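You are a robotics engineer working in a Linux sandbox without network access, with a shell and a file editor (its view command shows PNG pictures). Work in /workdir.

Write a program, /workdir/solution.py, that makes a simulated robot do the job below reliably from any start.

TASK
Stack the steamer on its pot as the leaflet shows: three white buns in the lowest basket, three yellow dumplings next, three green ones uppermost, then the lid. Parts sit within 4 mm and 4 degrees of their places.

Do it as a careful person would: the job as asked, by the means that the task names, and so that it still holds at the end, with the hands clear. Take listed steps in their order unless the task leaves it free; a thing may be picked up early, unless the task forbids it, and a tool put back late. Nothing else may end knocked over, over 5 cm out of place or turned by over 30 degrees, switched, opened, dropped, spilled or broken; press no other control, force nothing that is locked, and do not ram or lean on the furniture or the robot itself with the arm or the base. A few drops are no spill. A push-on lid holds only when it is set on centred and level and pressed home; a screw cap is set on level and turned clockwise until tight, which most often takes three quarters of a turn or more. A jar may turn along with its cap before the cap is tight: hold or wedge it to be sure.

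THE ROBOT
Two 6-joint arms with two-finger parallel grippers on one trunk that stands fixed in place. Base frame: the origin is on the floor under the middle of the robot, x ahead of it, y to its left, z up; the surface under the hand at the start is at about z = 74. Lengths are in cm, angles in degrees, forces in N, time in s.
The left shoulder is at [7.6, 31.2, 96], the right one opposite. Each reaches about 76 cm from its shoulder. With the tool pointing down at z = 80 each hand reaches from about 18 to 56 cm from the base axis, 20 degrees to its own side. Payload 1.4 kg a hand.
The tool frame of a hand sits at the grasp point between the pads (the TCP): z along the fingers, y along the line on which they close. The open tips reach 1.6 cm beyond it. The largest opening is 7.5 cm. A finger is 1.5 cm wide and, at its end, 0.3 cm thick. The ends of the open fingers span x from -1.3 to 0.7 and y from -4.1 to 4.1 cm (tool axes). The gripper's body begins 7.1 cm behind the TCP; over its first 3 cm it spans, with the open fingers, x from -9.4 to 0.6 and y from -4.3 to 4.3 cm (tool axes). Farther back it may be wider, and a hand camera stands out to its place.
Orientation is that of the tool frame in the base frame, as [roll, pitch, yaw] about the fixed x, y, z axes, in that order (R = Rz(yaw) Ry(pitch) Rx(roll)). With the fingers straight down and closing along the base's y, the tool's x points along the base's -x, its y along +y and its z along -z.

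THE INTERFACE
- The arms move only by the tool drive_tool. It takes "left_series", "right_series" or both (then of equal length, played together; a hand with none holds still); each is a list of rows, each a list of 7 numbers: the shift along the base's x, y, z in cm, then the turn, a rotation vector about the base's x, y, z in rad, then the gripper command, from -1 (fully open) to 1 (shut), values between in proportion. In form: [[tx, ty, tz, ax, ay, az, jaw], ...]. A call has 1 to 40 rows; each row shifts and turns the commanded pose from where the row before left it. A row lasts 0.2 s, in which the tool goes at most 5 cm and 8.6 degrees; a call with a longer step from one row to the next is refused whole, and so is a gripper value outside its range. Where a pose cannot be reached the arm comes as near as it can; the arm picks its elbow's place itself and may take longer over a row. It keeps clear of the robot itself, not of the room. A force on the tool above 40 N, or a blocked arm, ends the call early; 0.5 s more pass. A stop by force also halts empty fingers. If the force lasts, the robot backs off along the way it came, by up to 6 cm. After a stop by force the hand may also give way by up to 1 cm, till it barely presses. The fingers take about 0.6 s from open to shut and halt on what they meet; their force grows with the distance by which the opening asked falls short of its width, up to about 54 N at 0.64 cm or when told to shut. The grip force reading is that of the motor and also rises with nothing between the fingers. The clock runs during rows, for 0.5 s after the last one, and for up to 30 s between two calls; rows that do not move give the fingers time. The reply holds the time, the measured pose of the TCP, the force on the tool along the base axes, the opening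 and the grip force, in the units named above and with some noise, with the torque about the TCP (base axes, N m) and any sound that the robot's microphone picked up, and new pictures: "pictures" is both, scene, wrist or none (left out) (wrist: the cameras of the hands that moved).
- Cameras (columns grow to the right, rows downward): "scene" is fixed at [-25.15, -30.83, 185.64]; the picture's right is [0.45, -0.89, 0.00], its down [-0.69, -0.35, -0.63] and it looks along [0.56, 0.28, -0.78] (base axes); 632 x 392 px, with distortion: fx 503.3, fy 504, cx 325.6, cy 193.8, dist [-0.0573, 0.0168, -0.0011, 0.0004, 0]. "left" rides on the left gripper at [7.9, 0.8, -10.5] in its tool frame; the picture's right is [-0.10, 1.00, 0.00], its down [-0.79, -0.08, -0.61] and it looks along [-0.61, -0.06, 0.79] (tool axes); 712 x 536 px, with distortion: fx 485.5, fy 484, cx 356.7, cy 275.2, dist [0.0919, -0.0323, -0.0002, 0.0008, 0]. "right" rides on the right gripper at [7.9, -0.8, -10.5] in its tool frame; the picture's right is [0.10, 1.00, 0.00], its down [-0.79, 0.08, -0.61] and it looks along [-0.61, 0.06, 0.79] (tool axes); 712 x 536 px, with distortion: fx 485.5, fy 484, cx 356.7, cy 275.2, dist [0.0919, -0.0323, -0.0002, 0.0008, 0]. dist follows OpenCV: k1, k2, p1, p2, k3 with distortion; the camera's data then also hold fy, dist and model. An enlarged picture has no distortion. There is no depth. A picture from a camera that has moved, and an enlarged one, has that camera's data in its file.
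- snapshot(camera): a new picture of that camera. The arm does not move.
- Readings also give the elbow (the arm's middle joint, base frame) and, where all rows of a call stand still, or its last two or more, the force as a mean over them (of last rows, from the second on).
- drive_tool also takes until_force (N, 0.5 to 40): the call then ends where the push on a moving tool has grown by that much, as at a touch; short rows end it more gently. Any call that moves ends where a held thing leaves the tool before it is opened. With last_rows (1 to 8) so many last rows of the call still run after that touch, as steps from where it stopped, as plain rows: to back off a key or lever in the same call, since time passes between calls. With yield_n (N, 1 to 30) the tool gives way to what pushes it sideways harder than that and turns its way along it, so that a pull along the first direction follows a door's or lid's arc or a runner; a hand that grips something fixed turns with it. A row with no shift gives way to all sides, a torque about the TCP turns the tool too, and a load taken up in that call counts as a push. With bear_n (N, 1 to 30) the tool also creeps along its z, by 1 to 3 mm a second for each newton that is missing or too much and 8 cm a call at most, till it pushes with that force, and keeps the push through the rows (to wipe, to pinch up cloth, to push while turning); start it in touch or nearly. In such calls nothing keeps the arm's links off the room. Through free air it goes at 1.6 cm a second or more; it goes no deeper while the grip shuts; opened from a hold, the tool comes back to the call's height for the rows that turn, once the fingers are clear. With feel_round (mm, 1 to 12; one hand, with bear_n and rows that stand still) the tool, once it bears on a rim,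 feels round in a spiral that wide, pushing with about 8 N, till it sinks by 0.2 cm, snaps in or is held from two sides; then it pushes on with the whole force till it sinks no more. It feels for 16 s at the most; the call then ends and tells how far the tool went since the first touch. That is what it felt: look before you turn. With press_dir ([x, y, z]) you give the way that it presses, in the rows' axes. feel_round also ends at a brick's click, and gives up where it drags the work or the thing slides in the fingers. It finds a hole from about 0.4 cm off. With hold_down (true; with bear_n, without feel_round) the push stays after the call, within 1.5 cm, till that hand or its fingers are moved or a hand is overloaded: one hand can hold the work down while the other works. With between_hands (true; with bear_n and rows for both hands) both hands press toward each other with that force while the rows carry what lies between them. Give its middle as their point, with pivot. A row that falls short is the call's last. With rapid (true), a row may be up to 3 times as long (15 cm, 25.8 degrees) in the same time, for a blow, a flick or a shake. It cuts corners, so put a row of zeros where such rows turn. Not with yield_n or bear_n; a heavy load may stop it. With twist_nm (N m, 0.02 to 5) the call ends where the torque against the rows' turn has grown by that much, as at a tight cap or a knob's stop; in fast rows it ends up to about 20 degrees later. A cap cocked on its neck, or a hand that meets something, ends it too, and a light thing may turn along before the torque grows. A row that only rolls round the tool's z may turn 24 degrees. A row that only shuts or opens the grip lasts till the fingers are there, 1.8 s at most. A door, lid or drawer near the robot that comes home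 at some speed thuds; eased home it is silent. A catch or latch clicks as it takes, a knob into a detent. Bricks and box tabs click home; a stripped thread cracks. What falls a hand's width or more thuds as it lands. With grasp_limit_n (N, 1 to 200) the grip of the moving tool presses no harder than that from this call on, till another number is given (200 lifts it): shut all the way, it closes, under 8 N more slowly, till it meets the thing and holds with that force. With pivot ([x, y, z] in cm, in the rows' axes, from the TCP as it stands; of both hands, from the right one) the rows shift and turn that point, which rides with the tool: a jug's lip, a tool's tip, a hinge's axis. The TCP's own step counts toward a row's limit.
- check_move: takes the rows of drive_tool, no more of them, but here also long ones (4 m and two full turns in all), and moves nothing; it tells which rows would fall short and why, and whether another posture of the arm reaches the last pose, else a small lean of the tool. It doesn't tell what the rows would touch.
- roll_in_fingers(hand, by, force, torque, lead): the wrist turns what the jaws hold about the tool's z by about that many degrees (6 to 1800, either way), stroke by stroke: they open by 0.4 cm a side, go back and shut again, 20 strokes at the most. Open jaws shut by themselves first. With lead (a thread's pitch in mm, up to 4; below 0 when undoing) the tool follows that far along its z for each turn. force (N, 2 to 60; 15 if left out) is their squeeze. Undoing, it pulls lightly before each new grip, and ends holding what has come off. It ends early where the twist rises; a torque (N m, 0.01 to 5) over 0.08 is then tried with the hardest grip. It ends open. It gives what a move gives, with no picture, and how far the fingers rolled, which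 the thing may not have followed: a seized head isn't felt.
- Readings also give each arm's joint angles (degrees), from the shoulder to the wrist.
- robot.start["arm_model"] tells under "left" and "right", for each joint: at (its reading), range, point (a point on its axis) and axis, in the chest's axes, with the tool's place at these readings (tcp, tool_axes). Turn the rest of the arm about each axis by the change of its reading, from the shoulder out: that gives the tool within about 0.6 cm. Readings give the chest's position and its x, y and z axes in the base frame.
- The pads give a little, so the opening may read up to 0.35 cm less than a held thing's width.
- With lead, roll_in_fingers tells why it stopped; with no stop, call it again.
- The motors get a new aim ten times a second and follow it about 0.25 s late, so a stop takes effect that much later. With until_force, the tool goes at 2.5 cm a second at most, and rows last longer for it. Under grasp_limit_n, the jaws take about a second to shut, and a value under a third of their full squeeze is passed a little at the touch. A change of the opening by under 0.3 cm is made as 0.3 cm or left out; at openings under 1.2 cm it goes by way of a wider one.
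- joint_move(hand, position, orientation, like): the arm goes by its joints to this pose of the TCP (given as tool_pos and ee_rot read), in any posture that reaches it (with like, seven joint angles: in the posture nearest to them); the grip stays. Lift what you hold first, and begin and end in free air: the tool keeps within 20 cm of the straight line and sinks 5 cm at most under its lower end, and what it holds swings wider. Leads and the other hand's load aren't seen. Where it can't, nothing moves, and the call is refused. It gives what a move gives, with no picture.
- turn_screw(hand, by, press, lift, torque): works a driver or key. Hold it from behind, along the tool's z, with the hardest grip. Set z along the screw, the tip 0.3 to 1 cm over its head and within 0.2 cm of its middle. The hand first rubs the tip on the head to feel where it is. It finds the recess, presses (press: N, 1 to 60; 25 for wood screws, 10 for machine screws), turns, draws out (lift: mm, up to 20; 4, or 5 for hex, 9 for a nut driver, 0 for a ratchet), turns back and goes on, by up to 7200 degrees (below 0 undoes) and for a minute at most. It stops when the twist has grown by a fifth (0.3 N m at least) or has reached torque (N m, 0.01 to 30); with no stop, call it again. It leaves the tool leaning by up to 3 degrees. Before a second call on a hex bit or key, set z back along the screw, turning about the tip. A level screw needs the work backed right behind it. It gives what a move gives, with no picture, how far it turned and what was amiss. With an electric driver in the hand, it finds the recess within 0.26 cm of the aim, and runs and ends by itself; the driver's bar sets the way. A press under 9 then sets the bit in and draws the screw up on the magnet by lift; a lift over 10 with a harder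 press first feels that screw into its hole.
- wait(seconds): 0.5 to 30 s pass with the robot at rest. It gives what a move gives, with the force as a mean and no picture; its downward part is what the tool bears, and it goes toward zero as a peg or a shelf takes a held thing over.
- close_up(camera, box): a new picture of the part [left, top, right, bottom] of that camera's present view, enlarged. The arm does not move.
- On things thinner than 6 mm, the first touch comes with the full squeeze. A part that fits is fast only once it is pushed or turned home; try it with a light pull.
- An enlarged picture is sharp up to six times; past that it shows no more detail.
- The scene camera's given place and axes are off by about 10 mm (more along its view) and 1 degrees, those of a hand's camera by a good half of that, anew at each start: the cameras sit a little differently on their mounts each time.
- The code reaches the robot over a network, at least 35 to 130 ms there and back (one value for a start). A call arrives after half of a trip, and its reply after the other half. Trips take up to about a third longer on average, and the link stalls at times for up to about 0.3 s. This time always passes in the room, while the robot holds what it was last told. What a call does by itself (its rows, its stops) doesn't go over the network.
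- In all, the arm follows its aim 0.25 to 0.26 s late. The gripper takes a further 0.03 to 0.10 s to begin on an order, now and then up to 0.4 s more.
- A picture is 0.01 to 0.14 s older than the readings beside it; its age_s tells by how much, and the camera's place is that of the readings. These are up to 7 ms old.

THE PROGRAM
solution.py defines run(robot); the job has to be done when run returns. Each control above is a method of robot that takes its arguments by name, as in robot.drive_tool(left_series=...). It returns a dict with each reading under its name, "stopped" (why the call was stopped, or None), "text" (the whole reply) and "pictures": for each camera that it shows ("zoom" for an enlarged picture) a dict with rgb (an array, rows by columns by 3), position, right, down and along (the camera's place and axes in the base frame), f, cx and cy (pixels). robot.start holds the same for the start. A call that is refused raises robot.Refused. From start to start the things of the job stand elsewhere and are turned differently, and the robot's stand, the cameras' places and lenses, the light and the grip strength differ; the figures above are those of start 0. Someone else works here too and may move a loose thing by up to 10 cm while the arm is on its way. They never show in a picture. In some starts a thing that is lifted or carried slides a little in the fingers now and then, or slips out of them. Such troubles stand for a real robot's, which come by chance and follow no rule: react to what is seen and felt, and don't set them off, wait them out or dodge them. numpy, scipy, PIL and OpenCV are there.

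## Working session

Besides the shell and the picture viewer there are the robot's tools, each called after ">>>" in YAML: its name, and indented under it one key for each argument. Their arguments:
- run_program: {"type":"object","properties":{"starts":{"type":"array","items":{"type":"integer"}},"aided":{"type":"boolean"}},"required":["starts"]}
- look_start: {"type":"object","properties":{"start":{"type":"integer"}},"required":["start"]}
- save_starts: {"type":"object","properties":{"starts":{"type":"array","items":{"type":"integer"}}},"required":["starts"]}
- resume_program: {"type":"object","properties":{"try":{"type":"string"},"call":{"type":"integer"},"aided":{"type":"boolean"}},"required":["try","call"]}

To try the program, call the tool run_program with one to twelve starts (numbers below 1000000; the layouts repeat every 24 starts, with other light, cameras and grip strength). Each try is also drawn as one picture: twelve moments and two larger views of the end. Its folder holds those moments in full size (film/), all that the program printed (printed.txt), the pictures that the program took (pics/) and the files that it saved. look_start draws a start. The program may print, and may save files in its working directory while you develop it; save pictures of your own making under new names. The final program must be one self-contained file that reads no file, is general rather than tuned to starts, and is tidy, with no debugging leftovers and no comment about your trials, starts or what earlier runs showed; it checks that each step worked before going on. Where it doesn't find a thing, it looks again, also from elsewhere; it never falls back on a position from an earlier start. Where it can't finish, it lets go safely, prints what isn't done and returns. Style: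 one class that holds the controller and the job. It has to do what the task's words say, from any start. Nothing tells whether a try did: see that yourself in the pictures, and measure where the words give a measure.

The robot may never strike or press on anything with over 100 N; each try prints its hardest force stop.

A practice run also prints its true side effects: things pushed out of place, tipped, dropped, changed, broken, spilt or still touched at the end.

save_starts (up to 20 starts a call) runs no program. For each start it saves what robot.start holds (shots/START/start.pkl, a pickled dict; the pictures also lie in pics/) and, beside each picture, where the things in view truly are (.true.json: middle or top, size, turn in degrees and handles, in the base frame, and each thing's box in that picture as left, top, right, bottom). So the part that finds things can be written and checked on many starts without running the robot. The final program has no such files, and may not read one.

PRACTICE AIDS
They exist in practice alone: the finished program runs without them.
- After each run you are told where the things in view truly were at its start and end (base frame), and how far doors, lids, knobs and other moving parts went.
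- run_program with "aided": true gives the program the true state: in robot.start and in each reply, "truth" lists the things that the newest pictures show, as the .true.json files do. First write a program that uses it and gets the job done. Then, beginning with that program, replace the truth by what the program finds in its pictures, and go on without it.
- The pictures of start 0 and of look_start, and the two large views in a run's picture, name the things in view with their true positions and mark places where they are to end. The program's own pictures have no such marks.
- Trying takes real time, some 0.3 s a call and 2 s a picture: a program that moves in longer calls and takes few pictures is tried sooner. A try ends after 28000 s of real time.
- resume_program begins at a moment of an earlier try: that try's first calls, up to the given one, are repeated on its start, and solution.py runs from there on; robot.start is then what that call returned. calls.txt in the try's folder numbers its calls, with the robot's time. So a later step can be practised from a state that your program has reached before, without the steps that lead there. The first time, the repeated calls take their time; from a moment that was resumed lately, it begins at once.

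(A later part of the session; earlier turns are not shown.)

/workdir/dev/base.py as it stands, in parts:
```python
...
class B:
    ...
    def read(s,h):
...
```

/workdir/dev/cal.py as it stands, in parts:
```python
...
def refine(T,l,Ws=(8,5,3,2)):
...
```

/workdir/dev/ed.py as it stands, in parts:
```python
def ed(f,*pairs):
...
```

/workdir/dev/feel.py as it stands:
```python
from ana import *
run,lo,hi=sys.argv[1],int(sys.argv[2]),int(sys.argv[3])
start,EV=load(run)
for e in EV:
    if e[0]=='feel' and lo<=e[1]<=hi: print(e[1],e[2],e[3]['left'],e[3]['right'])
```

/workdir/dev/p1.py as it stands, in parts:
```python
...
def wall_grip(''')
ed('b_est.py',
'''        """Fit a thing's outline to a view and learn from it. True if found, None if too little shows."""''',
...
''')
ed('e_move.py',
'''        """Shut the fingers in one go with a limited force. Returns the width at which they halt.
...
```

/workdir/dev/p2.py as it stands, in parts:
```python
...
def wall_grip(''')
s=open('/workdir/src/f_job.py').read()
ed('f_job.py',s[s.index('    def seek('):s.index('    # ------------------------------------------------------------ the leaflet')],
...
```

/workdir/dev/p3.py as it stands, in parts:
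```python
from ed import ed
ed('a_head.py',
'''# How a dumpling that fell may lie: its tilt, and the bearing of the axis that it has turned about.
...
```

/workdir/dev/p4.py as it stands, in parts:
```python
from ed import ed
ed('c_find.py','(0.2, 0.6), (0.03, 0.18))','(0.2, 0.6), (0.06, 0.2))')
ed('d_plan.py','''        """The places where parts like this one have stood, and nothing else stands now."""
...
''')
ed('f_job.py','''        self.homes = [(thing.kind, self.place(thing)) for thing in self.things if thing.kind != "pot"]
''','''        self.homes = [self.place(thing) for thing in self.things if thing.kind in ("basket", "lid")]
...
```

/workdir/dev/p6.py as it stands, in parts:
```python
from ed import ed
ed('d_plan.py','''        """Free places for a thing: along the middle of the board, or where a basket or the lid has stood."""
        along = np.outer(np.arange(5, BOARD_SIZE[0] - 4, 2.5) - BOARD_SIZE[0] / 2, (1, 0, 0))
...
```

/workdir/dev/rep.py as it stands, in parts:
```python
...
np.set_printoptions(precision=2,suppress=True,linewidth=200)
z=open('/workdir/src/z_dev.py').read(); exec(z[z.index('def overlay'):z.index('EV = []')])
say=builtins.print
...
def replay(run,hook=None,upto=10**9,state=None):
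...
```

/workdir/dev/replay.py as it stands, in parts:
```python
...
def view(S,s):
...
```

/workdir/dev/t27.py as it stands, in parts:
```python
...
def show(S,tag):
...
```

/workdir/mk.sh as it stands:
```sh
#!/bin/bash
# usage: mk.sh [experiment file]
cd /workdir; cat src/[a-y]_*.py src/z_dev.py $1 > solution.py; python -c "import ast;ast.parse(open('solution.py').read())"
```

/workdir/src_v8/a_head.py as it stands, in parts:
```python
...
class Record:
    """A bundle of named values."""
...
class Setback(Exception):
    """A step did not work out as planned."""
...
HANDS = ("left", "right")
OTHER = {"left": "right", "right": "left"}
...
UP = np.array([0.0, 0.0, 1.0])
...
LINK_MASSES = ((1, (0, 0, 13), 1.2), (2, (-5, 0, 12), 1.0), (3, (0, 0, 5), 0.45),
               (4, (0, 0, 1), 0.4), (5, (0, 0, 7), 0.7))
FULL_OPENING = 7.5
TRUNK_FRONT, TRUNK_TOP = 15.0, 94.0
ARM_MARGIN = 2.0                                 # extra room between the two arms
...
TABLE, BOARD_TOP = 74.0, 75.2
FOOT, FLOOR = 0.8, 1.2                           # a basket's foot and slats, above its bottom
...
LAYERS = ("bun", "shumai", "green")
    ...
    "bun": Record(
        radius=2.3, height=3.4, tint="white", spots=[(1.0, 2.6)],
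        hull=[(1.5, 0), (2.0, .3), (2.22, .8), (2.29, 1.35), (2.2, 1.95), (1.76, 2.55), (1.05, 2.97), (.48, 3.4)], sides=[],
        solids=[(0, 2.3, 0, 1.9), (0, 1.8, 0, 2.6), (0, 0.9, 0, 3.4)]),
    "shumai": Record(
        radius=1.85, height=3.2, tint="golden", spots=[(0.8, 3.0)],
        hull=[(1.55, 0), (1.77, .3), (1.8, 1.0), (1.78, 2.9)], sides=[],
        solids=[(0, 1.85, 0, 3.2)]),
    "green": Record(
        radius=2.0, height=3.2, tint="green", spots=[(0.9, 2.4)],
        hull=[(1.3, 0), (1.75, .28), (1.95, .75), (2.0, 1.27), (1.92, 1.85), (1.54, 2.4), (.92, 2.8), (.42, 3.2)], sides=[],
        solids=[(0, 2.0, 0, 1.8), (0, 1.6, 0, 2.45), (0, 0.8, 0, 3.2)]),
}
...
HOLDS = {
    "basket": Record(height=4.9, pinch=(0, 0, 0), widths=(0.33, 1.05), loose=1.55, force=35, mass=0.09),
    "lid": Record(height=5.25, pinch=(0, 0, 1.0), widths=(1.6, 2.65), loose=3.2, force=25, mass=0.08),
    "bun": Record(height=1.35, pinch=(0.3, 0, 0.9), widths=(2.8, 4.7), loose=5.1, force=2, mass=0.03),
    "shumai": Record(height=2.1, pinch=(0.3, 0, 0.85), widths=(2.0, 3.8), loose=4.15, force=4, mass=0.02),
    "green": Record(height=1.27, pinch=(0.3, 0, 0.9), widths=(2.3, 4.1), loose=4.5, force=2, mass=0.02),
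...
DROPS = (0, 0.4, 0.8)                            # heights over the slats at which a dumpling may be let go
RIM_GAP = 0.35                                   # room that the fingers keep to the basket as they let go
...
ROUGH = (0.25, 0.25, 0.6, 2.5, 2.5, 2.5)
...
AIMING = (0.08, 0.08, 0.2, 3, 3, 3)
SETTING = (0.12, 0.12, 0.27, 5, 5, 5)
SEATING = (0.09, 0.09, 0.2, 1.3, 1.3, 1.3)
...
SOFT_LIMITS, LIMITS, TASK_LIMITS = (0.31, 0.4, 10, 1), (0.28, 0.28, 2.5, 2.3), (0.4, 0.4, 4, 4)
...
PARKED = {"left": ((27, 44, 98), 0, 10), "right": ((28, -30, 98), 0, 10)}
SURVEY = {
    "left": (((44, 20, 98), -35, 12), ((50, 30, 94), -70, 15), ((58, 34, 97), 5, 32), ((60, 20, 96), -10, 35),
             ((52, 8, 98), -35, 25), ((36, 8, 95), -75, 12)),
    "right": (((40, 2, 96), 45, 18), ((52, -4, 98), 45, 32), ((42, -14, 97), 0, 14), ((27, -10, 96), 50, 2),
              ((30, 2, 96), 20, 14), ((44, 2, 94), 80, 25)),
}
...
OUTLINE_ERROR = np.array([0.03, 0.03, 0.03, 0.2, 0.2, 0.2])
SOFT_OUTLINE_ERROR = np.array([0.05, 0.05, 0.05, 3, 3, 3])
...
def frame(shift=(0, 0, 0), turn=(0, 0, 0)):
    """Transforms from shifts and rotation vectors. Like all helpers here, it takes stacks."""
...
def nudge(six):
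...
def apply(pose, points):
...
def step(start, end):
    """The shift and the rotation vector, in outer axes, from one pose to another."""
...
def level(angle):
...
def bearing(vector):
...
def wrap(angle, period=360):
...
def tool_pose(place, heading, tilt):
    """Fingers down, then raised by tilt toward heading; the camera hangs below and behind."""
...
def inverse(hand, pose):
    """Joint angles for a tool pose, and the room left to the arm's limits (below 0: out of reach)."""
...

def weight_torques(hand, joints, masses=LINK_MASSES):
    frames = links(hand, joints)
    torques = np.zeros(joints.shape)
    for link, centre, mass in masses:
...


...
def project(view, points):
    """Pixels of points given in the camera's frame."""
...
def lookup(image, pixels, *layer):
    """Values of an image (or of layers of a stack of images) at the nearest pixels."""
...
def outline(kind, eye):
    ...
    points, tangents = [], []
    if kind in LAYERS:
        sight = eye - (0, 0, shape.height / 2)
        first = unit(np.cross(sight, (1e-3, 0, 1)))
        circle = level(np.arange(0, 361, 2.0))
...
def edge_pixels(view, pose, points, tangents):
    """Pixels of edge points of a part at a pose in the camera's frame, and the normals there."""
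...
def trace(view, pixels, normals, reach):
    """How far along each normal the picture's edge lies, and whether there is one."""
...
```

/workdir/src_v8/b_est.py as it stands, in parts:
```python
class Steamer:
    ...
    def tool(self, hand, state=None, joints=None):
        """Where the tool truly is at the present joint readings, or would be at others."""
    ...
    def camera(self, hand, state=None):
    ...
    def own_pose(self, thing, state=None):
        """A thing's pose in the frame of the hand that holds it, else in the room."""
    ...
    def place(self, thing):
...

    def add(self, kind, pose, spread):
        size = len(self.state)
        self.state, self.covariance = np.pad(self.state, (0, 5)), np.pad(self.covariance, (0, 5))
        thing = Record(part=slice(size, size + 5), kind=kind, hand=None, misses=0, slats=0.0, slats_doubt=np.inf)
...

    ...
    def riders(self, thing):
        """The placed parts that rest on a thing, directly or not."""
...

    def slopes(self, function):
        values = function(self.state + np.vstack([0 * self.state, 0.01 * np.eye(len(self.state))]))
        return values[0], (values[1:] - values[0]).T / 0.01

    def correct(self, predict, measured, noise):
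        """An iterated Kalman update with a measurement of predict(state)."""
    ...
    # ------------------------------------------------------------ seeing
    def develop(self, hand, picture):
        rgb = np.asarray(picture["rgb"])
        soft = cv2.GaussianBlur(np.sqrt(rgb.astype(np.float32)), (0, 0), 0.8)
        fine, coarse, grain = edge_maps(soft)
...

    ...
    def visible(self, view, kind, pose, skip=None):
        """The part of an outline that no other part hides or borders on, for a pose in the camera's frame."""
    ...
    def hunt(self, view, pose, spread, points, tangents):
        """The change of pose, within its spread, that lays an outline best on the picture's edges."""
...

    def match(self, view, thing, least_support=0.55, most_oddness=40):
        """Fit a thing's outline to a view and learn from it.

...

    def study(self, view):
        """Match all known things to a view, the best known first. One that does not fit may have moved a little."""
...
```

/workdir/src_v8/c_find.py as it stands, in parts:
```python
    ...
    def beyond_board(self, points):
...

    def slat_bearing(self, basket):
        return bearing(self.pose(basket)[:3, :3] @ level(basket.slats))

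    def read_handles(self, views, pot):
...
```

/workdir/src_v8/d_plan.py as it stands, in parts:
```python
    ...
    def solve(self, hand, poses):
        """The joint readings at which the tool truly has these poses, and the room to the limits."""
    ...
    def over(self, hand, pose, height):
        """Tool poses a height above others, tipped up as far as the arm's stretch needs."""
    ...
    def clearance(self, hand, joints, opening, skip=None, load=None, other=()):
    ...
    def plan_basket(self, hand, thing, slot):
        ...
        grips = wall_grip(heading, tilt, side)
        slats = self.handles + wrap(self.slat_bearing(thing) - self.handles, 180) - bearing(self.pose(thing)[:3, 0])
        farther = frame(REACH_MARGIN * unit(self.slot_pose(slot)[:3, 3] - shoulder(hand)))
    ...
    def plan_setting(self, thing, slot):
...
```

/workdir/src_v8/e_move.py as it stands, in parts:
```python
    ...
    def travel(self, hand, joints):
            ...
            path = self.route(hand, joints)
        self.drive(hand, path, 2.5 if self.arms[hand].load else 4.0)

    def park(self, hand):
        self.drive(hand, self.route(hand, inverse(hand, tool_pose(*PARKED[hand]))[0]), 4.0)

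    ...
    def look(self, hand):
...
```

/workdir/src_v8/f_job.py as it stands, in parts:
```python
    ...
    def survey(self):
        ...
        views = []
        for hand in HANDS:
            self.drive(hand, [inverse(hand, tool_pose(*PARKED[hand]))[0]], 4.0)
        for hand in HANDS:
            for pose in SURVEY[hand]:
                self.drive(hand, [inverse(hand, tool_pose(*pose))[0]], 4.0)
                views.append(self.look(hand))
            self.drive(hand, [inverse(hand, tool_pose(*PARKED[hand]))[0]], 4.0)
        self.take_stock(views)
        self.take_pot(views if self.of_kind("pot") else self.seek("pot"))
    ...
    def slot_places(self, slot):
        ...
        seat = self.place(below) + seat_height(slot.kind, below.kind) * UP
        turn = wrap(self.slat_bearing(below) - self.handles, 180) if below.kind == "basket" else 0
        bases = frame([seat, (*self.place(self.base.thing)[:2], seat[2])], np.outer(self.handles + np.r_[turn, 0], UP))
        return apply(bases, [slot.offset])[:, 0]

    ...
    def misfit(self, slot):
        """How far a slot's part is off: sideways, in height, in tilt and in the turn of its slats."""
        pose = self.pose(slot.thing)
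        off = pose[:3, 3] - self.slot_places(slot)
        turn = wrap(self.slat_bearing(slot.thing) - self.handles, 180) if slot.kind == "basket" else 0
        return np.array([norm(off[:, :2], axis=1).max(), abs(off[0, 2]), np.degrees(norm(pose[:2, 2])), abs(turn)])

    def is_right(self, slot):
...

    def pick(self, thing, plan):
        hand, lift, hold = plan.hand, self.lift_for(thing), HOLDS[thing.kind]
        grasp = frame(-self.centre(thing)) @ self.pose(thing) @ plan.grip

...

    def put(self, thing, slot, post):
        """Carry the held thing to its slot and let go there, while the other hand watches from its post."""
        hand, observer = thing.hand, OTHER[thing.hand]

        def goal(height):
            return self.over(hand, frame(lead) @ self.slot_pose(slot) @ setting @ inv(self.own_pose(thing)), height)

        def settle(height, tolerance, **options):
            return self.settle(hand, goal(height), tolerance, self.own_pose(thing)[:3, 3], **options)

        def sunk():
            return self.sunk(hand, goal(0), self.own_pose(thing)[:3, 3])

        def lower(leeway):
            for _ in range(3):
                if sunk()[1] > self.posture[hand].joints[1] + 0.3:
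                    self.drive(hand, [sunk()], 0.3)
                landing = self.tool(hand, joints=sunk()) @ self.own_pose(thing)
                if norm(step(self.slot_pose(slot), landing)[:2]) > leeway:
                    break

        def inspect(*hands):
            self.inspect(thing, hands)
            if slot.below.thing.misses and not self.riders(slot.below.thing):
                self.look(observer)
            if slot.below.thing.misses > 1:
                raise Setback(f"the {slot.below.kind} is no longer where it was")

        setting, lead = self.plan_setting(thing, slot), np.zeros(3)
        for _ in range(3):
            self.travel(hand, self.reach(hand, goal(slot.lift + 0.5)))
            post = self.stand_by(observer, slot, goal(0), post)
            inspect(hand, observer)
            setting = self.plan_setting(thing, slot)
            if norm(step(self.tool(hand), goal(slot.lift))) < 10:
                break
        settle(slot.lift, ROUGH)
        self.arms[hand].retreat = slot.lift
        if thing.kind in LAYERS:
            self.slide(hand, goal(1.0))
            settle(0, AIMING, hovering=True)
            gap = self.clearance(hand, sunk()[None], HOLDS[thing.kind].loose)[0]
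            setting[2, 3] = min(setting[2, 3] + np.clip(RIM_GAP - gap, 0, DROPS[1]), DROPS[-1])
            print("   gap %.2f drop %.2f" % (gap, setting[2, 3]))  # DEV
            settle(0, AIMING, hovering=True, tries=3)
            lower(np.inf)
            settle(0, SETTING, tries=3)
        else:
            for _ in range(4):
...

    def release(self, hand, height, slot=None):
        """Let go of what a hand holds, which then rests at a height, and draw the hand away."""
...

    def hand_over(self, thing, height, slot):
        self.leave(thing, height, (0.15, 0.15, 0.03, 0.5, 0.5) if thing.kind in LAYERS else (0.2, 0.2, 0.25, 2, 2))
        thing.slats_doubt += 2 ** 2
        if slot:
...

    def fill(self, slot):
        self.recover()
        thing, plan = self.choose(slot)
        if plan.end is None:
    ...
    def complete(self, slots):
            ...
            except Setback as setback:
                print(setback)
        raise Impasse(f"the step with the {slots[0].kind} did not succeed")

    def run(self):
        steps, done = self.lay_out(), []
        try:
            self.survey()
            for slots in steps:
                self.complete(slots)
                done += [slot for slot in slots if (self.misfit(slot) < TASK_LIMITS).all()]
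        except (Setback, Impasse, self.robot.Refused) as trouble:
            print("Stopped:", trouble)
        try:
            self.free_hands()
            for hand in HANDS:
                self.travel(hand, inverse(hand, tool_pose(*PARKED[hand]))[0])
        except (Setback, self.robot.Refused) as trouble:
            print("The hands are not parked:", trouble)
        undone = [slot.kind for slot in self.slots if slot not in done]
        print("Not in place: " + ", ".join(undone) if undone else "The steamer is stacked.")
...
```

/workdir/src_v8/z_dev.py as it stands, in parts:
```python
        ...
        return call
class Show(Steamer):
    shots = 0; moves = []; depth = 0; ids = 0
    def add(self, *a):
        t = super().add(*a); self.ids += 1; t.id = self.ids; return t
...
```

```bash
cd /workdir/dev && for f in g1 g2 g3 g4 g5 g6 g7; do echo "== $f"; grep -nE "go\(|drive_tool|grasp_limit|for .* in (range|\()" $f.py | cut -c1-210 | head -14; done
```

```text
== g1
3:    def go(w,n=1,d=(0,0,0),**k):
5:        r=robot.drive_tool(left_series=[[*d,0,0,0,jaw]]*n,**k)
10:    go(5.1,1,grasp_limit_n=200); print()
11:    for i in range(24):
12:        go(4.1,1); go(4.1,1); go(5.1,1)
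== g2
5:    for i in range(20):
6:        for w, z in ((4.15, 0.02), (4.15, -0.02), (3.2, 0.02), (3.2, -0.02)):
8:            r = R.drive_tool(left_series=row, right_series=row)
23:        def go(w, rows=((0, 0, 0),), **k):
24:            r = R.drive_tool(**{hand + '_series': [[*d, 0, 0, 0, max(1 - 2 * w / 7.5, -1)] for d in rows]}, **k)
28:        for i in range(36):
29:            c = [go(4.15, grasp_limit_n=200)]
30:            if strategy == 'D': c += [go(3.4, up), go(3.4, down)]
31:            if strategy == 'E': c += [go(0, grasp_limit_n=1), go(0, up + down)]
32:            if strategy == 'F': c += [go(3.75), go(0, grasp_limit_n=1), go(0, up + down)]
33:            if strategy == 'G': c += [go(3.7, up), go(3.35, down), go(3.35, up + down)]
34:            if strategy == 'H': c += [go(3.4, grasp_limit_n=1), go(3.4, up + down)]
35:            if strategy == 'I': c += [go(0, up + down, grasp_limit_n=1), go(0, up + down)]
38:        go(5.5, grasp_limit_n=200); S.take_in(go.r); S.realign(hand, go.r)
== g3
26:        for k in range(14):
34:                S.play(hand, np.zeros((1, 6)), grasp_limit_n=limit); note('close')
== g4
16:        def go(w, n=1, **k):
17:            r = R.drive_tool(**{hand + '_series': [[0, 0, 0, 0, 0, 0, max(1 - 2 * w / 7.5, -1)]] * n}, **k)
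20:        for k in range(36):
23:            c = [go(start + S.random.uniform(-.2, .2), 3)]
24:            c += [go(0, rows, grasp_limit_n=limit), go(0, 1)]
27:        go(6.3, 3); S.take_in(go.r); S.realign(hand, go.r)
== g5
27:        for k in range(14):
34:                S.play(hand, np.zeros((18, 6)), grasp_limit_n=limit); note('close')
36:                    S.play(hand, np.zeros((3, 6)), grasp_limit_n=2); note('then')
== g6
10:    for trial in range(5):
19:            for _ in range(200):
30:            for cycle in range(5):
== g7
17:        def go(ws, move=0, **k):
18:            r = R.drive_tool(**{hand + '_series': [[0, 0, move * (-1) ** j, 0, 0, 0, max(1 - 2 * w / 7.5, -1)] for j, w in enumerate(ws)]}, **k)
22:        for k in range(40):
23:            c = [go([c0 + 0.6 + S.random.uniform(0, .3)])]
24:            if strategy == 'X': c += [go([c0 - .65] * 2, grasp_limit_n=2), go([c0 - .65] * 4, .01)]
25:            if strategy == 'Y': c += [go([c0 - .65, 0, 0], grasp_limit_n=2), go([0] * 4, .01)]
26:            if strategy == 'Z': c += [go([c0 - .4], grasp_limit_n=2), go([0] * 4, .01)]
27:            if strategy == 'U': c += [go([c0 - .6] * 2, grasp_limit_n=1), go([c0 - .6] * 4, .01)]
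28:            if strategy == 'V': c += [go([c0 - .45, 0, 0], grasp_limit_n=1), go([0] * 4, .01)]
29:            if strategy == 'W': c += [go([0], grasp_limit_n=2), go([0] * 4, .01)]
32:        go([6.3] * 3); S.take_in(go.r); S.realign(hand, go.r)
```

```bash
cd /workdir/dev && python brief.py 036_start56 270 330 m | cut -c1-200; python feel.py 036_start56 284 300; echo; python brief.py 035_start48 598 630 m | cut -c1-200;  python feel.py 035_start48 604 616
```

```text
 look 271 l t535 2
 settleH 272 True 1 [0.36 -0.01 -0. 0.22 -0.25 -0.2] -> [0.08 -0.11 0. -0.04 0.57 -0.33]
 settle 276 True 4 [-0.29 -0.17 -1.09 -0.22 1.76 -0.33] -> [0.15 -0. 0.07 -0.68 0.03 -0.64]
closed shumai 3.08 [0.17 0. 0.08 -0.67 -0.05 -0.64]
 look 279 l t549 2 | sh* 1.00/3 e[0.15 -0.02 0.08] tl0/0
 setting merit 1.27 [0. 0. 0. 0. 0. -24.] held [1.79 -0.03 2.14 -38.91 -121.08 19.1]
 look 284 l t561 2 | sh* 0.96/2 e[0.1 -0.11 0.29] tl5/6
 look 286 r t562 2 | sh* 1.00/2 e[0.04 -0.04 0.16] tl6/6
 setting merit 1.34 [0. 0. 0. 0. 0. -24.] held [1.82 -0.04 2.17 -38.82 -121.26 19.33]
 settle 286 True 0 [-0.12 -0.2 -0.44 0.2 0.6 0.23] -> [-0.12 -0.2 -0.44 0.2 0.6 0.23]
 settleH 288 True 1 [0. -0.11 -0. 0.06 0.07 -0.05] -> [-0.04 0.02 0. 0.18 0.27 0.04]
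 gap 1.21 drop 0.00
 settleH 288 True 0 [-0.04 0.02 0. 0.18 0.27 0.04] -> [-0.04 0.02 0. 0.18 0.27 0.04]
 settle 294 False 3 [-0.39 0.21 -0.43 0.59 1.06 0.05] -> [-0.37 0.19 -0.44 0.64 0.96 0.13]
 release 295 [0.69 0.84 0.89] 4.98
plan shumai [49.7 12.1 75.2] right 1.75 6.0 tilt 57.0 incline 0.0 lean 0.0 heads 66.0 45.0
 look 306 r t609 2
 settle 306 True 0 [0.01 0.03 0.19 -0.18 -0.48 0.38] -> [0.01 0.03 0.19 -0.18 -0.48 0.38]
 look 309 r t613 1
 settleH 311 True 2 [0.16 0.25 -0. -0.06 -0.18 0.27] -> [-0. -0. 0. -0.49 0.69 0.29]
 settle 312 True 1 [-0.27 -0.24 -1.21 -1.24 1.61 0.27] -> [-0.03 -0.02 0.02 -0.55 0.79 0.32]
closed shumai 2.83 [-0.01 -0.04 0.06 -0.55 0.76 0.26]
 look 315 r t625 1 | sh* 0.85/5 e[-0.08 0.15 -0.04] tl0/0
 setting merit 1.13 [0. 0. 0. 0. 0. -66.] held [2.07 0.11 1.87 68.65 -105.89 -37.72]
 look 322 r t639 2 | sh* 0.70/0 e[-0.15 0.1 0.18] tl5/5
 look 324 l t641 4 | sh* 0.96/1 e[-0.14 0.06 0.19] tl5/5
 setting merit 1.15 [0. 0. 0. 0. 0. -66.] held [2.05 0.15 1.84 69.03 -105.26 -36.65]
 settle 324 True 0 [0.22 -0.01 -0.09 -0.51 -1.01 -0.45] -> [0.22 -0.01 -0.09 -0.51 -1.01 -0.45]
 settleH 328 True 3 [0.06 0.39 -0. 0.1 -0.08 0.1] -> [0.01 0.03 0. -0.03 0.51 -0.03]
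 gap 0.76 drop 0.00
 settleH 328 True 0 [0.01 0.03 0. -0.03 0.51 -0.03] -> [0.01 0.03 0. -0.03 0.51 -0.03]
 settle 329 True 0 [-0.01 -0.01 -0.21 -0.14 0.66 -0.06] -> [-0.01 -0.01 -0.21 -0.14 0.66 -0.06]
 release 330 [0.63 0.78 0.92] 4.93
plan shumai [36.6 7.9 75.2] left 0.99 6.0 tilt 36.0 incline -9.0 lean 0.0 heads -108.0 -21.0
285 562.3 (3.08, 3.5, 1.9, 0.2, 3.5) (7.45, 0.0, 3.5, 1.4, 0.7)
287 566.2 (3.08, 3.0, -9.6, 6.3, 0.3) (7.45, 0.1, 3.2, 0.5, 0.8)
288 567.4 (3.08, 2.7, 0.2, 1.2, -1.1) (7.45, 0.1, 2.6, 0.1, 1.9)
289 570.0 (3.08, 2.9, -10.2, 5.1, 3.0) (7.45, 0.0, 2.9, 0.9, -0.2)
290 571.6 (3.07, 3.4, -13.9, 7.7, 2.7) (7.45, 0.0, 3.2, 0.1, 1.7)
291 573.2 (3.08, 2.9, -12.0, 6.5, 2.6) (7.45, 0.0, 3.5, 1.0, 0.0)
292 574.8 (3.08, 3.3, 5.1, -3.9, -0.6) (7.45, 0.1, 3.8, -0.3, 0.4)
293 576.3 (3.08, 3.1, 3.9, -3.3, -0.2) (7.45, 0.1, 2.7, 1.0, 0.7)
294 577.7 (3.08, 2.9, -4.0, 1.1, -1.5) (7.45, 0.1, 3.0, 0.5, 1.2)
295 579.1 (4.98, 0.0, 1.1, -1.9, -0.9) (7.45, 0.1, 3.6, 0.2, 0.4)
296 583.1 (4.98, 0.1, 13.2, -6.2, 0.6) (7.45, 0.2, 2.4, 0.4, 0.5)
298 593.6 (4.98, 0.1, 1.9, -1.4, -0.3) (7.45, 0.0, 2.6, 0.4, 1.0)
299 594.9 (7.47, 0.0, -2.0, -0.8, -2.1) (7.45, 0.0, 3.1, 1.1, 0.5)
300 596.9 (7.47, 0.0, -0.8, -1.7, -1.5) (5.85, 0.1, 4.0, 0.8, 0.8)

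 look 599 r t1099 4 | gr* 0.96/3 e[0.13 -0.09 -0.14] tl9/9
 setting merit 0.05 [0. 0. 0.8 -0. -0. -105.] held [1. 0.23 2.07 64. -129.78 -5.49]
 settle 599 True 0 [-0.08 -0.17 -0.21 0.19 -0.18 -0.38] -> [-0.08 -0.17 -0.21 0.19 -0.18 -0.38]
 settleH 606 False 6 [-0.1 -0.05 -0. 1.32 2.57 -0.2] -> [-0.05 0.11 0. 1.03 1.86 -0.05]
 gap 0.41 drop 0.80
 settleH 609 False 3 [-0.05 0.11 0. 1.03 1.86 -0.05] -> [-0.11 0.07 0. 1.06 1.93 -0.1]
 settle 613 False 3 [-0.18 0.12 -0.01 1.14 2.1 -0.09] -> [-0.4 0.27 -0.74 1.52 2.77 -0.02]
 release 614 [0.82 0.9 0.98] 5.34
 look 620 l t1137 4
 look 624 r t1142 4
reviewed green [0.08 0.01 0.22 0.] [2, 2, 2]
reviewed green [0.08 0.02 0.09 0.] [2, 2, 2]
reviewed green [0.69 0. 0.01 0.] [2, 2, 2]
plan green [60. 3.5 90.4] left -0.62 5.4 tilt 36.0 incline -9.0 lean 0.0 heads -17.0 -20.0
604 1108.7 (3.45, 4.2, -1.4, 1.6, -2.8) (7.51, 0.0, -2.1, 0.7, 0.2)
605 1109.9 (3.45, 4.0, 5.6, -2.5, 1.6) (7.51, 0.0, -1.7, 0.0, -0.8)
606 1111.0 (3.45, 4.5, 6.1, -2.8, 0.6) (7.51, 0.1, -1.7, -0.4, -0.8)
607 1112.4 (3.45, 3.8, -3.8, 0.0, -2.4) (7.51, 0.0, -1.9, -0.5, -0.3)
608 1113.6 (3.45, 4.4, 3.4, -2.2, 0.6) (7.51, 0.1, -0.8, 0.3, 0.0)
609 1114.7 (3.45, 3.9, 1.8, -1.2, 0.4) (7.51, 0.1, -1.3, 0.4, 0.4)
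610 1118.3 (3.45, 3.8, -8.7, 2.8, -1.7) (7.51, 0.0, -1.2, -0.2, -0.3)
611 1119.8 (3.45, 3.9, -1.2, 0.2, -2.5) (7.51, 0.0, -1.0, 1.1, -1.0)
612 1121.4 (3.45, 3.5, -2.0, 1.4, -4.4) (7.51, 0.0, -0.8, 0.7, -0.1)
613 1123.1 (3.45, 3.6, -2.2, 2.0, 1.9) (7.51, 0.0, -0.5, 1.0, -0.3)
614 1124.3 (5.34, 0.0, -4.1, 2.7, 1.8) (7.51, 0.1, -0.5, 0.9, 0.4)
615 1128.7 (5.34, 0.1, 0.5, -1.0, -4.2) (7.51, 0.0, -1.1, 0.8, -1.3)
```

```bash
cd /workdir/dev && cat > e40.py <<'EOF'
from ed import ed
ed('f_job.py', '''            self.slide(hand, goal(1.0))
            settle(0, AIMING, hovering=True)
            gap = self.clearance(hand, sunk()[None], HOLDS[thing.kind].loose)[0]
            setting[2, 3] = min(setting[2, 3] + np.clip(RIM_GAP - gap, 0, DROPS[1]), DROPS[-1])
            print("   gap %.2f drop %.2f" % (gap, setting[2, 3]))  # DEV
            settle(0, AIMING, hovering=True, tries=3)
            lower(np.inf)
            settle(0, SETTING, tries=3)
''', '''            for _ in range(3):
                self.slide(hand, goal(1.0))
                settle(0, AIMING, hovering=True)
                gap = self.clearance(hand, sunk()[None], HOLDS[thing.kind].loose)[0]
                setting[2, 3] = min(setting[2, 3] + np.clip(RIM_GAP - gap, 0, DROPS[1]), DROPS[-1])
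                print("   gap %.2f drop %.2f" % (gap, setting[2, 3]))  # DEV
                settle(0, AIMING, hovering=True, tries=3)
                lower(np.inf)
                settle(0, SETTING, tries=3)
                error = step(self.slot_pose(slot) @ setting, self.pose(thing))
                print("down?", error.round(2))  # DEV
                if error[2] < 0.45 and norm(error[:2]) < 0.22:
                    break
''',
'''    def run(self):
        steps, done = self.lay_out(), []
        try:
            self.survey()
            for slots in steps:
                self.complete(slots)
                done += [slot for slot in slots if (self.misfit(slot) < TASK_LIMITS).all()]
        except (Setback, Impasse, self.robot.Refused) as trouble:
            print("Stopped:", trouble)
        try:
            self.free_hands()
            for hand in HANDS:
                self.travel(hand, inverse(hand, tool_pose(*PARKED[hand]))[0])
        except (Setback, self.robot.Refused) as trouble:
            print("The hands are not parked:", trouble)
        undone''', '''    def sign_off(self, slot):
        """Tell how a slot's part sits, and whether that is within the task's limits."""
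        misfit = self.misfit(slot)
        print(f"The {slot.kind} is {10 * norm(misfit[:2]):.1f} mm and {misfit[2:].max():.1f} degrees off its place.")
        return (misfit < TASK_LIMITS).all()

    def wind_up(self):
        """Set down what is still held, and take both hands clear of the work."""
        for _ in range(3):
            try:
                self.free_hands()
                for hand in HANDS:
                    self.travel(hand, parked(hand))
                return
            except (Setback, self.robot.Refused) as setback:
                print(f"Setback: {setback}.")
        print("The hands are not parked.")

    def run(self):
        steps, done = self.lay_out(), []
        try:
            self.survey()
            for slots in steps:
                self.complete(slots)
                done += [slot for slot in slots if self.sign_off(slot)]
        except Exception as trouble:
            traceback.print_exc(file=LOG)  # DEV
            print(f"Stopped: {trouble}.")
        self.wind_up()
        undone''',
'''                print(setback)
''', '''                print(f"Setback: {setback}.")
''',
'''        for hand in HANDS:
            self.drive(hand, [inverse(hand, tool_pose(*PARKED[hand]))[0]], 4.0)
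        for hand in HANDS:
            for pose in SURVEY[hand]:
                self.drive(hand, [inverse(hand, tool_pose(*pose))[0]], 4.0)
                views.append(self.look(hand))
            self.drive(hand, [inverse(hand, tool_pose(*PARKED[hand]))[0]], 4.0)
''', '''        for hand in HANDS:
            self.drive(hand, [parked(hand)], FREE_PACE)
        for hand in HANDS:
            for pose in SURVEY[hand]:
                self.drive(hand, [inverse(hand, tool_pose(*pose))[0]], FREE_PACE)
                views.append(self.look(hand))
            self.drive(hand, [parked(hand)], FREE_PACE)
''')
ed('e_move.py', "self.drive(hand, path, 2.5 if self.arms[hand].load else 4.0)", "self.drive(hand, path, LADEN_PACE if self.arms[hand].load else FREE_PACE)",
"self.drive(hand, self.route(hand, inverse(hand, tool_pose(*PARKED[hand]))[0]), 4.0)", "self.drive(hand, self.route(hand, parked(hand)), FREE_PACE)")
ed('a_head.py', '''def weight_torques(''', '''def parked(hand):
    return inverse(hand, tool_pose(*PARKED[hand]))[0]


def weight_torques(''',
'''FULL_OPENING = 7.5
''', '''FREE_PACE, LADEN_PACE = 4.0, 2.5                 # cm a row
FULL_OPENING = 7.5
''',
'''        radius=2.3, height=3.4, tint="white", spots=[(1.0, 2.6)],
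        hull=[(1.5, 0), (2.0, .3), (2.22, .8), (2.29, 1.35), (2.2, 1.95), (1.76, 2.55), (1.05, 2.97), (.48, 3.4)], sides=[],
''', '''        radius=2.3, height=3.4, tint="white", spots=[(1.0, 2.6)], sides=[],
        hull=[(1.5, 0), (2.0, 0.3), (2.22, 0.8), (2.29, 1.35), (2.2, 1.95), (1.76, 2.55), (1.05, 2.97), (0.48, 3.4)],
''',
'''        radius=1.85, height=3.2, tint="golden", spots=[(0.8, 3.0)],
        hull=[(1.55, 0), (1.77, .3), (1.8, 1.0), (1.78, 2.9)], sides=[],
''', '''        radius=1.85, height=3.2, tint="golden", spots=[(0.8, 3.0)], sides=[],
        hull=[(1.55, 0), (1.77, 0.3), (1.8, 1.0), (1.78, 2.9)],
''',
'''        radius=2.0, height=3.2, tint="green", spots=[(0.9, 2.4)],
        hull=[(1.3, 0), (1.75, .28), (1.95, .75), (2.0, 1.27), (1.92, 1.85), (1.54, 2.4), (.92, 2.8), (.42, 3.2)], sides=[],
''', '''        radius=2.0, height=3.2, tint="green", spots=[(0.9, 2.4)], sides=[],
        hull=[(1.3, 0), (1.75, 0.28), (1.95, 0.75), (2.0, 1.27), (1.92, 1.85), (1.54, 2.4), (0.92, 2.8), (0.42, 3.2)],
''')
ed('c_find.py', '''        if kind in LAYERS:
            places[:, 2] = BOARD_TOP if self.board is None else np.where(self.beyond_board(places) < 0, BOARD_TOP, TABLE)
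''', '''        if kind in LAYERS:
            places[self.board is None or self.beyond_board(places) < 0, 2] = BOARD_TOP
''')
EOF
cat ed.py; python e40.py; cd ..; cat > final.sh <<'EOF'
#!/bin/bash
cd /workdir; cat src/[a-y]_*.py | grep -v '# DEV' > ${1:-solution.py}; python -c "import ast;ast.parse(open('${1:-solution.py}').read())"
EOF
chmod +x final.sh; ./final.sh /tmp/final.py; awk 'length>120{print FILENAME":"FNR": "length}' /tmp/final.py; wc /tmp/final.py; python - <<'EOF'
import numpy as np
p=np.zeros((4,3)); p[True,2]=5; print(p)
EOF
```

```text
def ed(f,*pairs):
    p='/workdir/src/'+f; s=open(p).read()
    for a,b in zip(pairs[::2],pairs[1::2]):
        assert s.count(a)==1,(s.count(a),a)
        s=s.replace(a,b)
    open(p,'w').write(s)
  1932  12290 104047 /tmp/final.py
[[0. 0. 0.]
 [0. 0. 0.]
 [5. 5. 5.]
 [0. 0. 0.]]
```

```bash
cd /workdir/dev && cat > e41.py <<'EOF'
from ed import ed
ed('c_find.py', '''            places[self.board is None or self.beyond_board(places) < 0, 2] = BOARD_TOP
''', '''            on_board = self.board is None or self.beyond_board(places) < 0
            places[:, 2] = np.where(on_board, BOARD_TOP, TABLE)
''')
EOF
python e41.py; cd ..; ./final.sh /tmp/final.py; awk 'length>120{print FILENAME":"FNR": "length}' /tmp/final.py; cat > dev/lint.py <<'EOF'
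import ast,sys,collections,builtins
src=open(sys.argv[1]).read(); tree=ast.parse(src)
loads=collections.Counter(n.id for n in ast.walk(tree) if isinstance(n,ast.Name) and isinstance(n.ctx,ast.Load))
attrs=collections.Counter(n.attr for n in ast.walk(tree) if isinstance(n,ast.Attribute) and isinstance(n.ctx,ast.Load))
top=set()
for n in tree.body:
    if isinstance(n,(ast.FunctionDef,ast.ClassDef)): top.add(n.name)
    elif isinstance(n,ast.Assign): top|={x.id for t in n.targets for x in ast.walk(t) if isinstance(x,ast.Name)}
    elif isinstance(n,(ast.Import,ast.ImportFrom)): top|={a.asname or a.name for a in n.names}
print('unused top',[t for t in top if not loads[t]])
for c in tree.body:
    if isinstance(c,ast.ClassDef): print(c.name,'unused methods',[f.name for f in c.body if isinstance(f,ast.FunctionDef) and not attrs[f.name] and f.name!='__init__'])
kw={k.arg for n in ast.walk(tree) if isinstance(n,ast.Call) and getattr(n.func,'id','')=='Record' for k in n.keywords}
kw|={n.attr for n in ast.walk(tree) if isinstance(n,ast.Attribute) and isinstance(n.ctx,ast.Store)}
print('unused fields',[k for k in kw if not attrs[k]])
def funcs():
    for n in tree.body:
        if isinstance(n,ast.FunctionDef): yield n
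        if isinstance(n,ast.ClassDef): yield from (f for f in n.body if isinstance(f,ast.FunctionDef))
for f in funcs():
    st={n.id for n in ast.walk(f) if isinstance(n,ast.Name) and isinstance(n.ctx,ast.Store)}|{a.arg for a in ast.walk(f) if isinstance(a,ast.arg)}|{n.name for n in ast.walk(f) if isinstance(n,(ast.FunctionDef,ast.ExceptHandler)) and n is not f and n.name}
    ld={n.id for n in ast.walk(f) if isinstance(n,ast.Name) and isinstance(n.ctx,ast.Load)}
    un=st-ld-{'_','self'}; unk=ld-st-top-set(dir(builtins)); sh=st&top
    L=f.end_lineno-f.lineno+1
    if un or unk or sh or L>40: print(f.name,L,'unused',un or '','unknown',unk or '','shadows',sh or '')
print('no docstring:',[f.name for f in funcs() if not ast.get_docstring(f) and f.end_lineno-f.lineno>5])
EOF
python dev/lint.py /tmp/final.py
```

```text
unused top ['run']
Record unused methods []
Setback unused methods []
Impasse unused methods []
Steamer unused methods []
unused fields []
match 53 unused  unknown  shadows 
put 64 unused  unknown  shadows 
no docstring: ['weight_torques', '__init__', 'add', 'develop', 'pick', 'hand_over', 'fill', 'run']
```

```bash
cd /workdir/dev && cat > e42.py <<'EOF'
from ed import ed
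p='/workdir/src/f_job.py'; s=open(p).read()
a=s.index('    def put(self, thing, slot, post):'); b=s.index('    def release(self, hand, height, slot=None):')
new='''    def put(self, thing, slot, post):
        """Carry the held thing to its slot and let go there, while the other hand watches from its post."""
        hand, observer = thing.hand, OTHER[thing.hand]
        carry = Record(hand=hand, thing=thing, slot=slot, setting=self.plan_setting(thing, slot), lead=np.zeros(3))
        for _ in range(3):
            self.travel(hand, self.reach(hand, self.goal(carry, slot.lift + 0.5)))
            post = self.stand_by(observer, slot, self.goal(carry), post)
            self.reconsider(carry, (hand, observer))
            if norm(step(self.tool(hand), self.goal(carry, slot.lift))) < 10:
                break
        self.trim(carry, ROUGH, slot.lift)
        self.arms[hand].retreat = slot.lift
        set_down, tries = (self.set_in, 3) if thing.kind in LAYERS else (self.set_on, 4)
        for _ in range(tries):
            if set_down(carry):
                break
        self.release(hand, self.slot_pose(slot)[2, 3], slot)

    def goal(self, carry, height=0):
        """The tool's pose, a height above where it is to let go of what it carries."""
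        pose = frame(carry.lead) @ self.slot_pose(carry.slot) @ carry.setting @ inv(self.own_pose(carry.thing))
        return self.over(carry.hand, pose, height)

    def reconsider(self, carry, hands):
        """Look at a carried thing and at the part that is to take it, and plan anew how to set it down."""
        below = carry.slot.below.thing
        self.inspect(carry.thing, hands)
        if below.misses and not self.riders(below):
            self.look(OTHER[carry.hand])
        if below.misses > 1:
            raise Setback(f"the {below.kind} is no longer where it was")
        carry.setting = self.plan_setting(carry.thing, carry.slot)

    def trim(self, carry, tolerance, height=0, **options):
        self.settle(carry.hand, self.goal(carry, height), tolerance, self.own_pose(carry.thing)[:3, 3], **options)

    def landing(self, carry):
        return self.sunk(carry.hand, self.goal(carry), self.own_pose(carry.thing)[:3, 3])

    def lower(self, carry, leeway=np.inf):
        """Lower a carried thing by the shoulder alone, as long as it keeps within a leeway of its place."""
        hand = carry.hand
        for _ in range(3):
            if self.landing(carry)[1] > self.posture[hand].joints[1] + 0.3:
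                self.drive(hand, [self.landing(carry)], 0.3)
            pose = self.tool(hand, joints=self.landing(carry)) @ self.own_pose(carry.thing)
            if norm(step(self.slot_pose(carry.slot), pose)[:2]) > leeway:
                break

    def set_in(self, carry):
        """Lower a dumpling into its basket, as far as the rim leaves the fingers room. Tells whether it is there."""
        self.slide(carry.hand, self.goal(carry, 1.0))
        self.trim(carry, AIMING, hovering=True)
        gap = self.clearance(carry.hand, self.landing(carry)[None], HOLDS[carry.thing.kind].loose)[0]
        carry.setting[2, 3] = min(carry.setting[2, 3] + np.clip(RIM_GAP - gap, 0, DROPS[1]), DROPS[-1])
        print("   gap %.2f drop %.2f" % (gap, carry.setting[2, 3]))  # DEV
        self.trim(carry, AIMING, hovering=True, tries=3)
        self.lower(carry)
        self.trim(carry, SETTING, tries=3)
        error = step(self.slot_pose(carry.slot) @ carry.setting, self.pose(carry.thing))
        print("down?", error.round(2))  # DEV
        return error[2] < 0.45 and norm(error[:2]) < 0.22

    def set_on(self, carry):
        """Lower a basket or the lid onto the stack. Tells whether it is seated; a next try aims against the miss."""
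        observer = OTHER[carry.hand]
        self.slide(carry.hand, self.goal(carry, FOOT + 0.8))
        self.reconsider(carry, (observer,))
        self.trim(carry, SEATING, hovering=True)
        self.lower(carry, 0.22)
        self.inspect(carry.thing, (observer,))
        error = step(self.slot_pose(carry.slot), self.pose(carry.thing))
        print("seated?", error.round(2), round(self.turn(carry.thing), 1))  # DEV
        carry.lead[:2] -= 0.4 * np.clip(error[:2], -0.3, 0.3)
        return error[2] < 0.45 and norm(error[:2]) < 0.2 and abs(self.turn(carry.thing)) < 1.5

'''
s=s[:a]+new+s[b:]; open(p,'w').write(s)
ed('f_job.py',
'''        turn = wrap(self.slat_bearing(below) - self.handles, 180) if below.kind == "basket" else 0
        bases = frame([seat, (*self.place(self.base.thing)[:2], seat[2])], np.outer(self.handles + np.r_[turn, 0], UP))
''','''        turns = self.handles + np.r_[self.turn(below), 0]
        bases = frame([seat, (*self.place(self.base.thing)[:2], seat[2])], np.outer(turns, UP))
''',
'''        turn = wrap(self.slat_bearing(slot.thing) - self.handles, 180) if slot.kind == "basket" else 0
        return np.array([norm(off[:, :2], axis=1).max(), abs(off[0, 2]), np.degrees(norm(pose[:2, 2])), abs(turn)])
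''','''        return abs(np.r_[norm(off[:, :2], axis=1).max(), off[0, 2], np.degrees(norm(pose[:2, 2])), self.turn(slot.thing)])
''',
'''        pose = self.pose(slot.thing)
        off = pose[:3, 3] - self.slot_places(slot)
        return abs(np.r_[norm(off[:, :2], axis=1).max(), off[0, 2], np.degrees(norm(pose[:2, 2])), self.turn(slot.thing)])
''','''        off = self.place(slot.thing) - self.slot_places(slot)
        tilt = np.degrees(norm(self.pose(slot.thing)[:2, 2]))
        return np.abs([norm(off[:, :2], axis=1).max(), off[0, 2], tilt, self.turn(slot.thing)])
''',
'''    def pick(self, thing, plan):
''','''    def pick(self, thing, plan):
        """Grasp a thing as planned and lift it, with a check at each stage."""
''',
'''    def hand_over(self, thing, height, slot):
''','''    def hand_over(self, thing, height, slot):
        """Note that a thing has left the hand, and which slot it fills."""
''',
'''    def fill(self, slot):
''','''    def fill(self, slot):
        """Bring a part into a slot, or set the one in it anew."""
''',
'''    def run(self):
''','''    def run(self):
        """Do the job as far as it can be done, and tell what is left."""
''')
ed('c_find.py','''    def slat_bearing(self, basket):
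        return bearing(self.pose(basket)[:3, :3] @ level(basket.slats))
''','''    def turn(self, thing):
        """How far a basket's slats are turned from the line of the pot's handles. Other parts are round."""
        slats = bearing(self.pose(thing)[:3, :3] @ level(thing.slats))
        return wrap(slats - self.handles, 180) if thing.kind == "basket" else 0
''')
ed('d_plan.py',"self.handles + wrap(self.slat_bearing(thing) - self.handles, 180) - bearing","self.handles + self.turn(thing) - bearing")
ed('z_dev.py',"class Show(Steamer):\n","class Show(Steamer):\n    def slat_bearing(self, basket): return bearing(self.pose(basket)[:3, :3] @ level(basket.slats))\n")
ed('a_head.py','''def weight_torques(hand, joints, masses=LINK_MASSES):
''','''def weight_torques(hand, joints, masses=LINK_MASSES):
    """The torque (N m) that masses on the links, each (link, centre, kg), put on each joint."""
''')
p='/workdir/src/b_est.py'; s=open(p).read()
a=s.index('    def match(self, view, thing'); b=s.index('    def study(self, view):')
new='''    def refine(self, view, thing, pose, spread, change, needed):
        """Draw an outline onto the edges beside it. Returns the fit, or None if too few of its points show."""
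        scale = max(1.0, 25 / pose[2, 3]) * (1.5 if thing.kind in LAYERS else 1)
        for reach in (3.5, 2.5, 2, 2):
            points, tangents = self.visible(view, thing.kind, pose @ nudge(change), thing)
            pixels, normals = edge_pixels(view, pose @ nudge(change), points, tangents)
            keep = lookup(view.clear, pixels) > 0
            if keep.sum() < needed:
                return None
            points, pixels, normals = points[keep], pixels[keep], normals[keep]
            offsets, found = trace(view, pixels, normals, reach * scale)
            moved = project(view, apply(pose @ nudge(change + 0.01 * np.eye(6)), points))
            rows, more = ((moved - pixels) * normals).sum(2).T / 0.01, np.zeros(6)
            for _ in range(4):
                misfit = offsets - rows @ more
                weights = found / (1 + (misfit / (0.3 * reach * scale)) ** 2) / (0.7 * scale) ** 2
                certainty = rows.T @ (rows * weights[:, None]) + 1e-4 * np.eye(6)
                pull = rows.T @ (weights * offsets)
                more = np.linalg.solve(certainty + inv(spread), pull - inv(spread) @ change)
            measured, change = change + np.linalg.solve(certainty, pull), change + more
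        self.traced = (len(points), pixels, found)  # DEV
        return Record(measured=measured, noise=inv(certainty), oddness=change @ inv(spread) @ change,
                      support=np.mean(found & (abs(misfit) < 1.2 * scale)))

    def match(self, view, thing, least_support=0.55, most_oddness=40):
        """Fit a thing's outline to a view and learn from it.

        Returns the share of the outline that lies on edges: 0 if the thing is not there, None if too little shows.
        """
        def apparent(state):
            illusion = pinched * state[..., self.arms[view.hand].errors["illusion"]]
            return inv(self.camera(view.hand, state)) @ self.pose(thing, state) @ nudge(illusion)

        def relative(state):
            return step(np.eye(4), inv(pose) @ apparent(state))

        if thing.kind == "basket" and thing.hand == view.hand:
            return None
        soft = thing.kind in LAYERS
        pinched = soft and thing.hand == view.hand
        view.pose = self.camera(view.hand)
        pose = apparent(self.state)
        points, tangents = self.visible(view, thing.kind, pose, thing)
        needed = 14 if pinched else 8 if soft and thing.hand else 18 if soft else 40
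        if lookup(view.clear, project(view, apply(pose, points))).sum() < needed or pose[2, 3] > 60:
            return None
        error = np.diag(SOFT_OUTLINE_ERROR if soft else OUTLINE_ERROR) ** 2
        size_error = inv(pose)[:3, 3] * (0.008 if pinched else 0.02 if soft else 0.002)
        error[:3, :3] += np.outer(size_error, size_error)
        slopes = self.slopes(relative)[1]
        spread = slopes @ self.covariance @ slopes.T + error
        spread[5], spread[:, 5], spread[5, 5] = 0, 0, 1e-4
        fit = self.refine(view, thing, pose, spread, self.hunt(view, pose, spread, points, tangents), 0.7 * needed)
        if fit is None:
            return None
        view.log = getattr(view, "log", []) + [(thing, fit.support, fit.oddness, *self.traced)]  # DEV
        if fit.support < least_support or fit.oddness > most_oddness:
            return 0
        self.correct(relative, fit.measured, fit.noise + error)
        return fit.support

'''
s=s[:a]+new+s[b:]; open(p,'w').write(s)
ed('b_est.py','''    def add(self, kind, pose, spread):
''','''    def add(self, kind, pose, spread):
        """Take a new thing into the estimate, near a pose."""
''','''    def develop(self, hand, picture):
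''','''    def develop(self, hand, picture):
        """Make a view of a picture: its edges and tints, its lens, and the arms' posture at that moment."""
''','''    def slopes(self, function):
''','''    def slopes(self, function):
        """A function of the state, and its derivatives."""
''')
EOF
python e42.py; cd ..; ./final.sh /tmp/final.py; awk 'length>120{print FILENAME":"FNR": "length}' /tmp/final.py; python dev/lint.py /tmp/final.py; grep -n "slat_bearing" src/*.py dev/rep.py | cut -c1-100; cat dev/rep.py | head -50
```

```text
unused top ['run']
Record unused methods []
Setback unused methods []
Impasse unused methods []
Steamer unused methods []
unused fields []
no docstring: ['__init__']
src/z_dev.py:52:    def slat_bearing(self, basket): return bearing(self.pose(basket)[:3, :3] @ level
src/z_dev.py:84:                s.append('sl%s %.1f sh%.2f n%d est %.1f' % ('*' if b.hand else '', w
"""Offline replay of a try's events with the present estimator."""
import os; os.environ['OMP_NUM_THREADS']=os.environ['OPENBLAS_NUM_THREADS']='1'
import sys, pickle, glob, time, builtins
SRC=os.environ.get('SRC','/workdir/src')
src=''.join(open(f).read() for f in sorted(glob.glob(SRC+'/[a-y]_*.py')))
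for pair in filter(None,os.environ.get('SUB','').split('@@')):
    a,b=pair.split('=>'); assert a in src,a; src=src.replace(a,b)
exec(src); cv2.setNumThreads(1)
np.set_printoptions(precision=2,suppress=True,linewidth=200)
z=open('/workdir/src/z_dev.py').read(); exec(z[z.index('def overlay'):z.index('EV = []')])
say=builtins.print
def print(*a,**k): pass
POT=np.array([63.3,3.9,74])
class Done(Exception): pass
def save(S,f):
    T=S.T; S.T=None; pickle.dump(S.__dict__,open(f,'wb')); S.T=T
def replay(run,hook=None,upto=10**9,state=None):
    d=f'/workdir/runs/{run}/'; start,EV=pickle.load(open(d+'events.pkl','rb'))
    files=[f for f in sorted(glob.glob(d+'pics/*.png'),key=lambda f:int(os.path.basename(f).split('_')[0])) if '/000_' not in f]
    S=Steamer(Record(start=start)); S.steps=S.lay_out(); V={}; places={}; S.T={e[1]:e[3] for e in EV if e[0]=='truth'}; S.run_name=run
    def un(x):
        if isinstance(x,list): return [un(y) for y in x]
        if isinstance(x,dict): return {k:un(y) for k,y in x.items()}
        if isinstance(x,tuple) and len(x)==2 and isinstance(x[0],str):
            if x[0]=='view': return V[x[1]]
            if x[0]=='slot': return S.slots[x[1]]
            if x[0]=='record': return Record(**x[1])
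            if x[0]=='thing':
                k,p,h=places[x[1]]; return min(S.of_kind(k),key=lambda t:norm(S.place(t)-p)+50*(t.hand!=h))
        return x
    first=0
    if state:
        T=S.T; S.__dict__.update(pickle.load(open(state,'rb'))); S.T=T; first=S.at; places=S.known; files=files[sum(e[0]=='view' for e in EV[:first]):]
    for S.at,e in list(enumerate(EV))[first:]:
        if e[1]>upto: break
        S.n=e[1]; S.known=places
        if e[0]=='view':
            p=dict(e[3]); p['rgb']=cv2.imread(files.pop(0))[...,::-1].copy(); v=V[e[1]]=S.develop(e[2],p); v.rgb=p['rgb']; v.n=e[1]
            for k in sorted(V)[:-14]: del V[k]
        elif e[0]=='op':
            a=un(e[3])
            if e[2]=='study': a[0].log=[]
            if hook: hook(S,'before',e[2],a)
            getattr(S,e[2])(*a)
            if e[2] in('hand_over','lose'):
                for arm in S.arms.values():
                    if arm.load is a[0]: arm.load=None
            if e[4]: places=e[4]
            if hook: hook(S,'after',e[2],a)
    return S
```

```bash
cd /workdir/dev && cat > t40.py <<'EOF'
from rep import *
S=replay('036_start58',upto=140)
say(S.state[-15:].round(4), [ (s.kind,S.misfit(s).round(3)) for s in S.slots if s.thing])
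EOF
(SRC=/workdir/src_v8 timeout 300 python t40.py > /tmp/a.txt 2>&1 &) ; timeout 300 python t40.py; sleep 3; cat /tmp/a.txt; cd ..; ./mk.sh
```

```text
[-0.04  0.21 -0.02 -0.    0.   -0.07  0.03 -0.07  0.34  0.6   0.02  0.18 -0.01 -0.   -0.  ] [('basket', array([0.02, 0.01, 0.26, 0.28])), ('bun', array([0.19, 0.01, 0.  , 0.  ]))]
[-0.04  0.21 -0.02 -0.    0.   -0.07  0.03 -0.07  0.34  0.6   0.02  0.18 -0.01 -0.   -0.  ] [('basket', array([0.02, 0.01, 0.26, 0.28])), ('bun', array([0.19, 0.01, 0.  , 0.  ]))]
```

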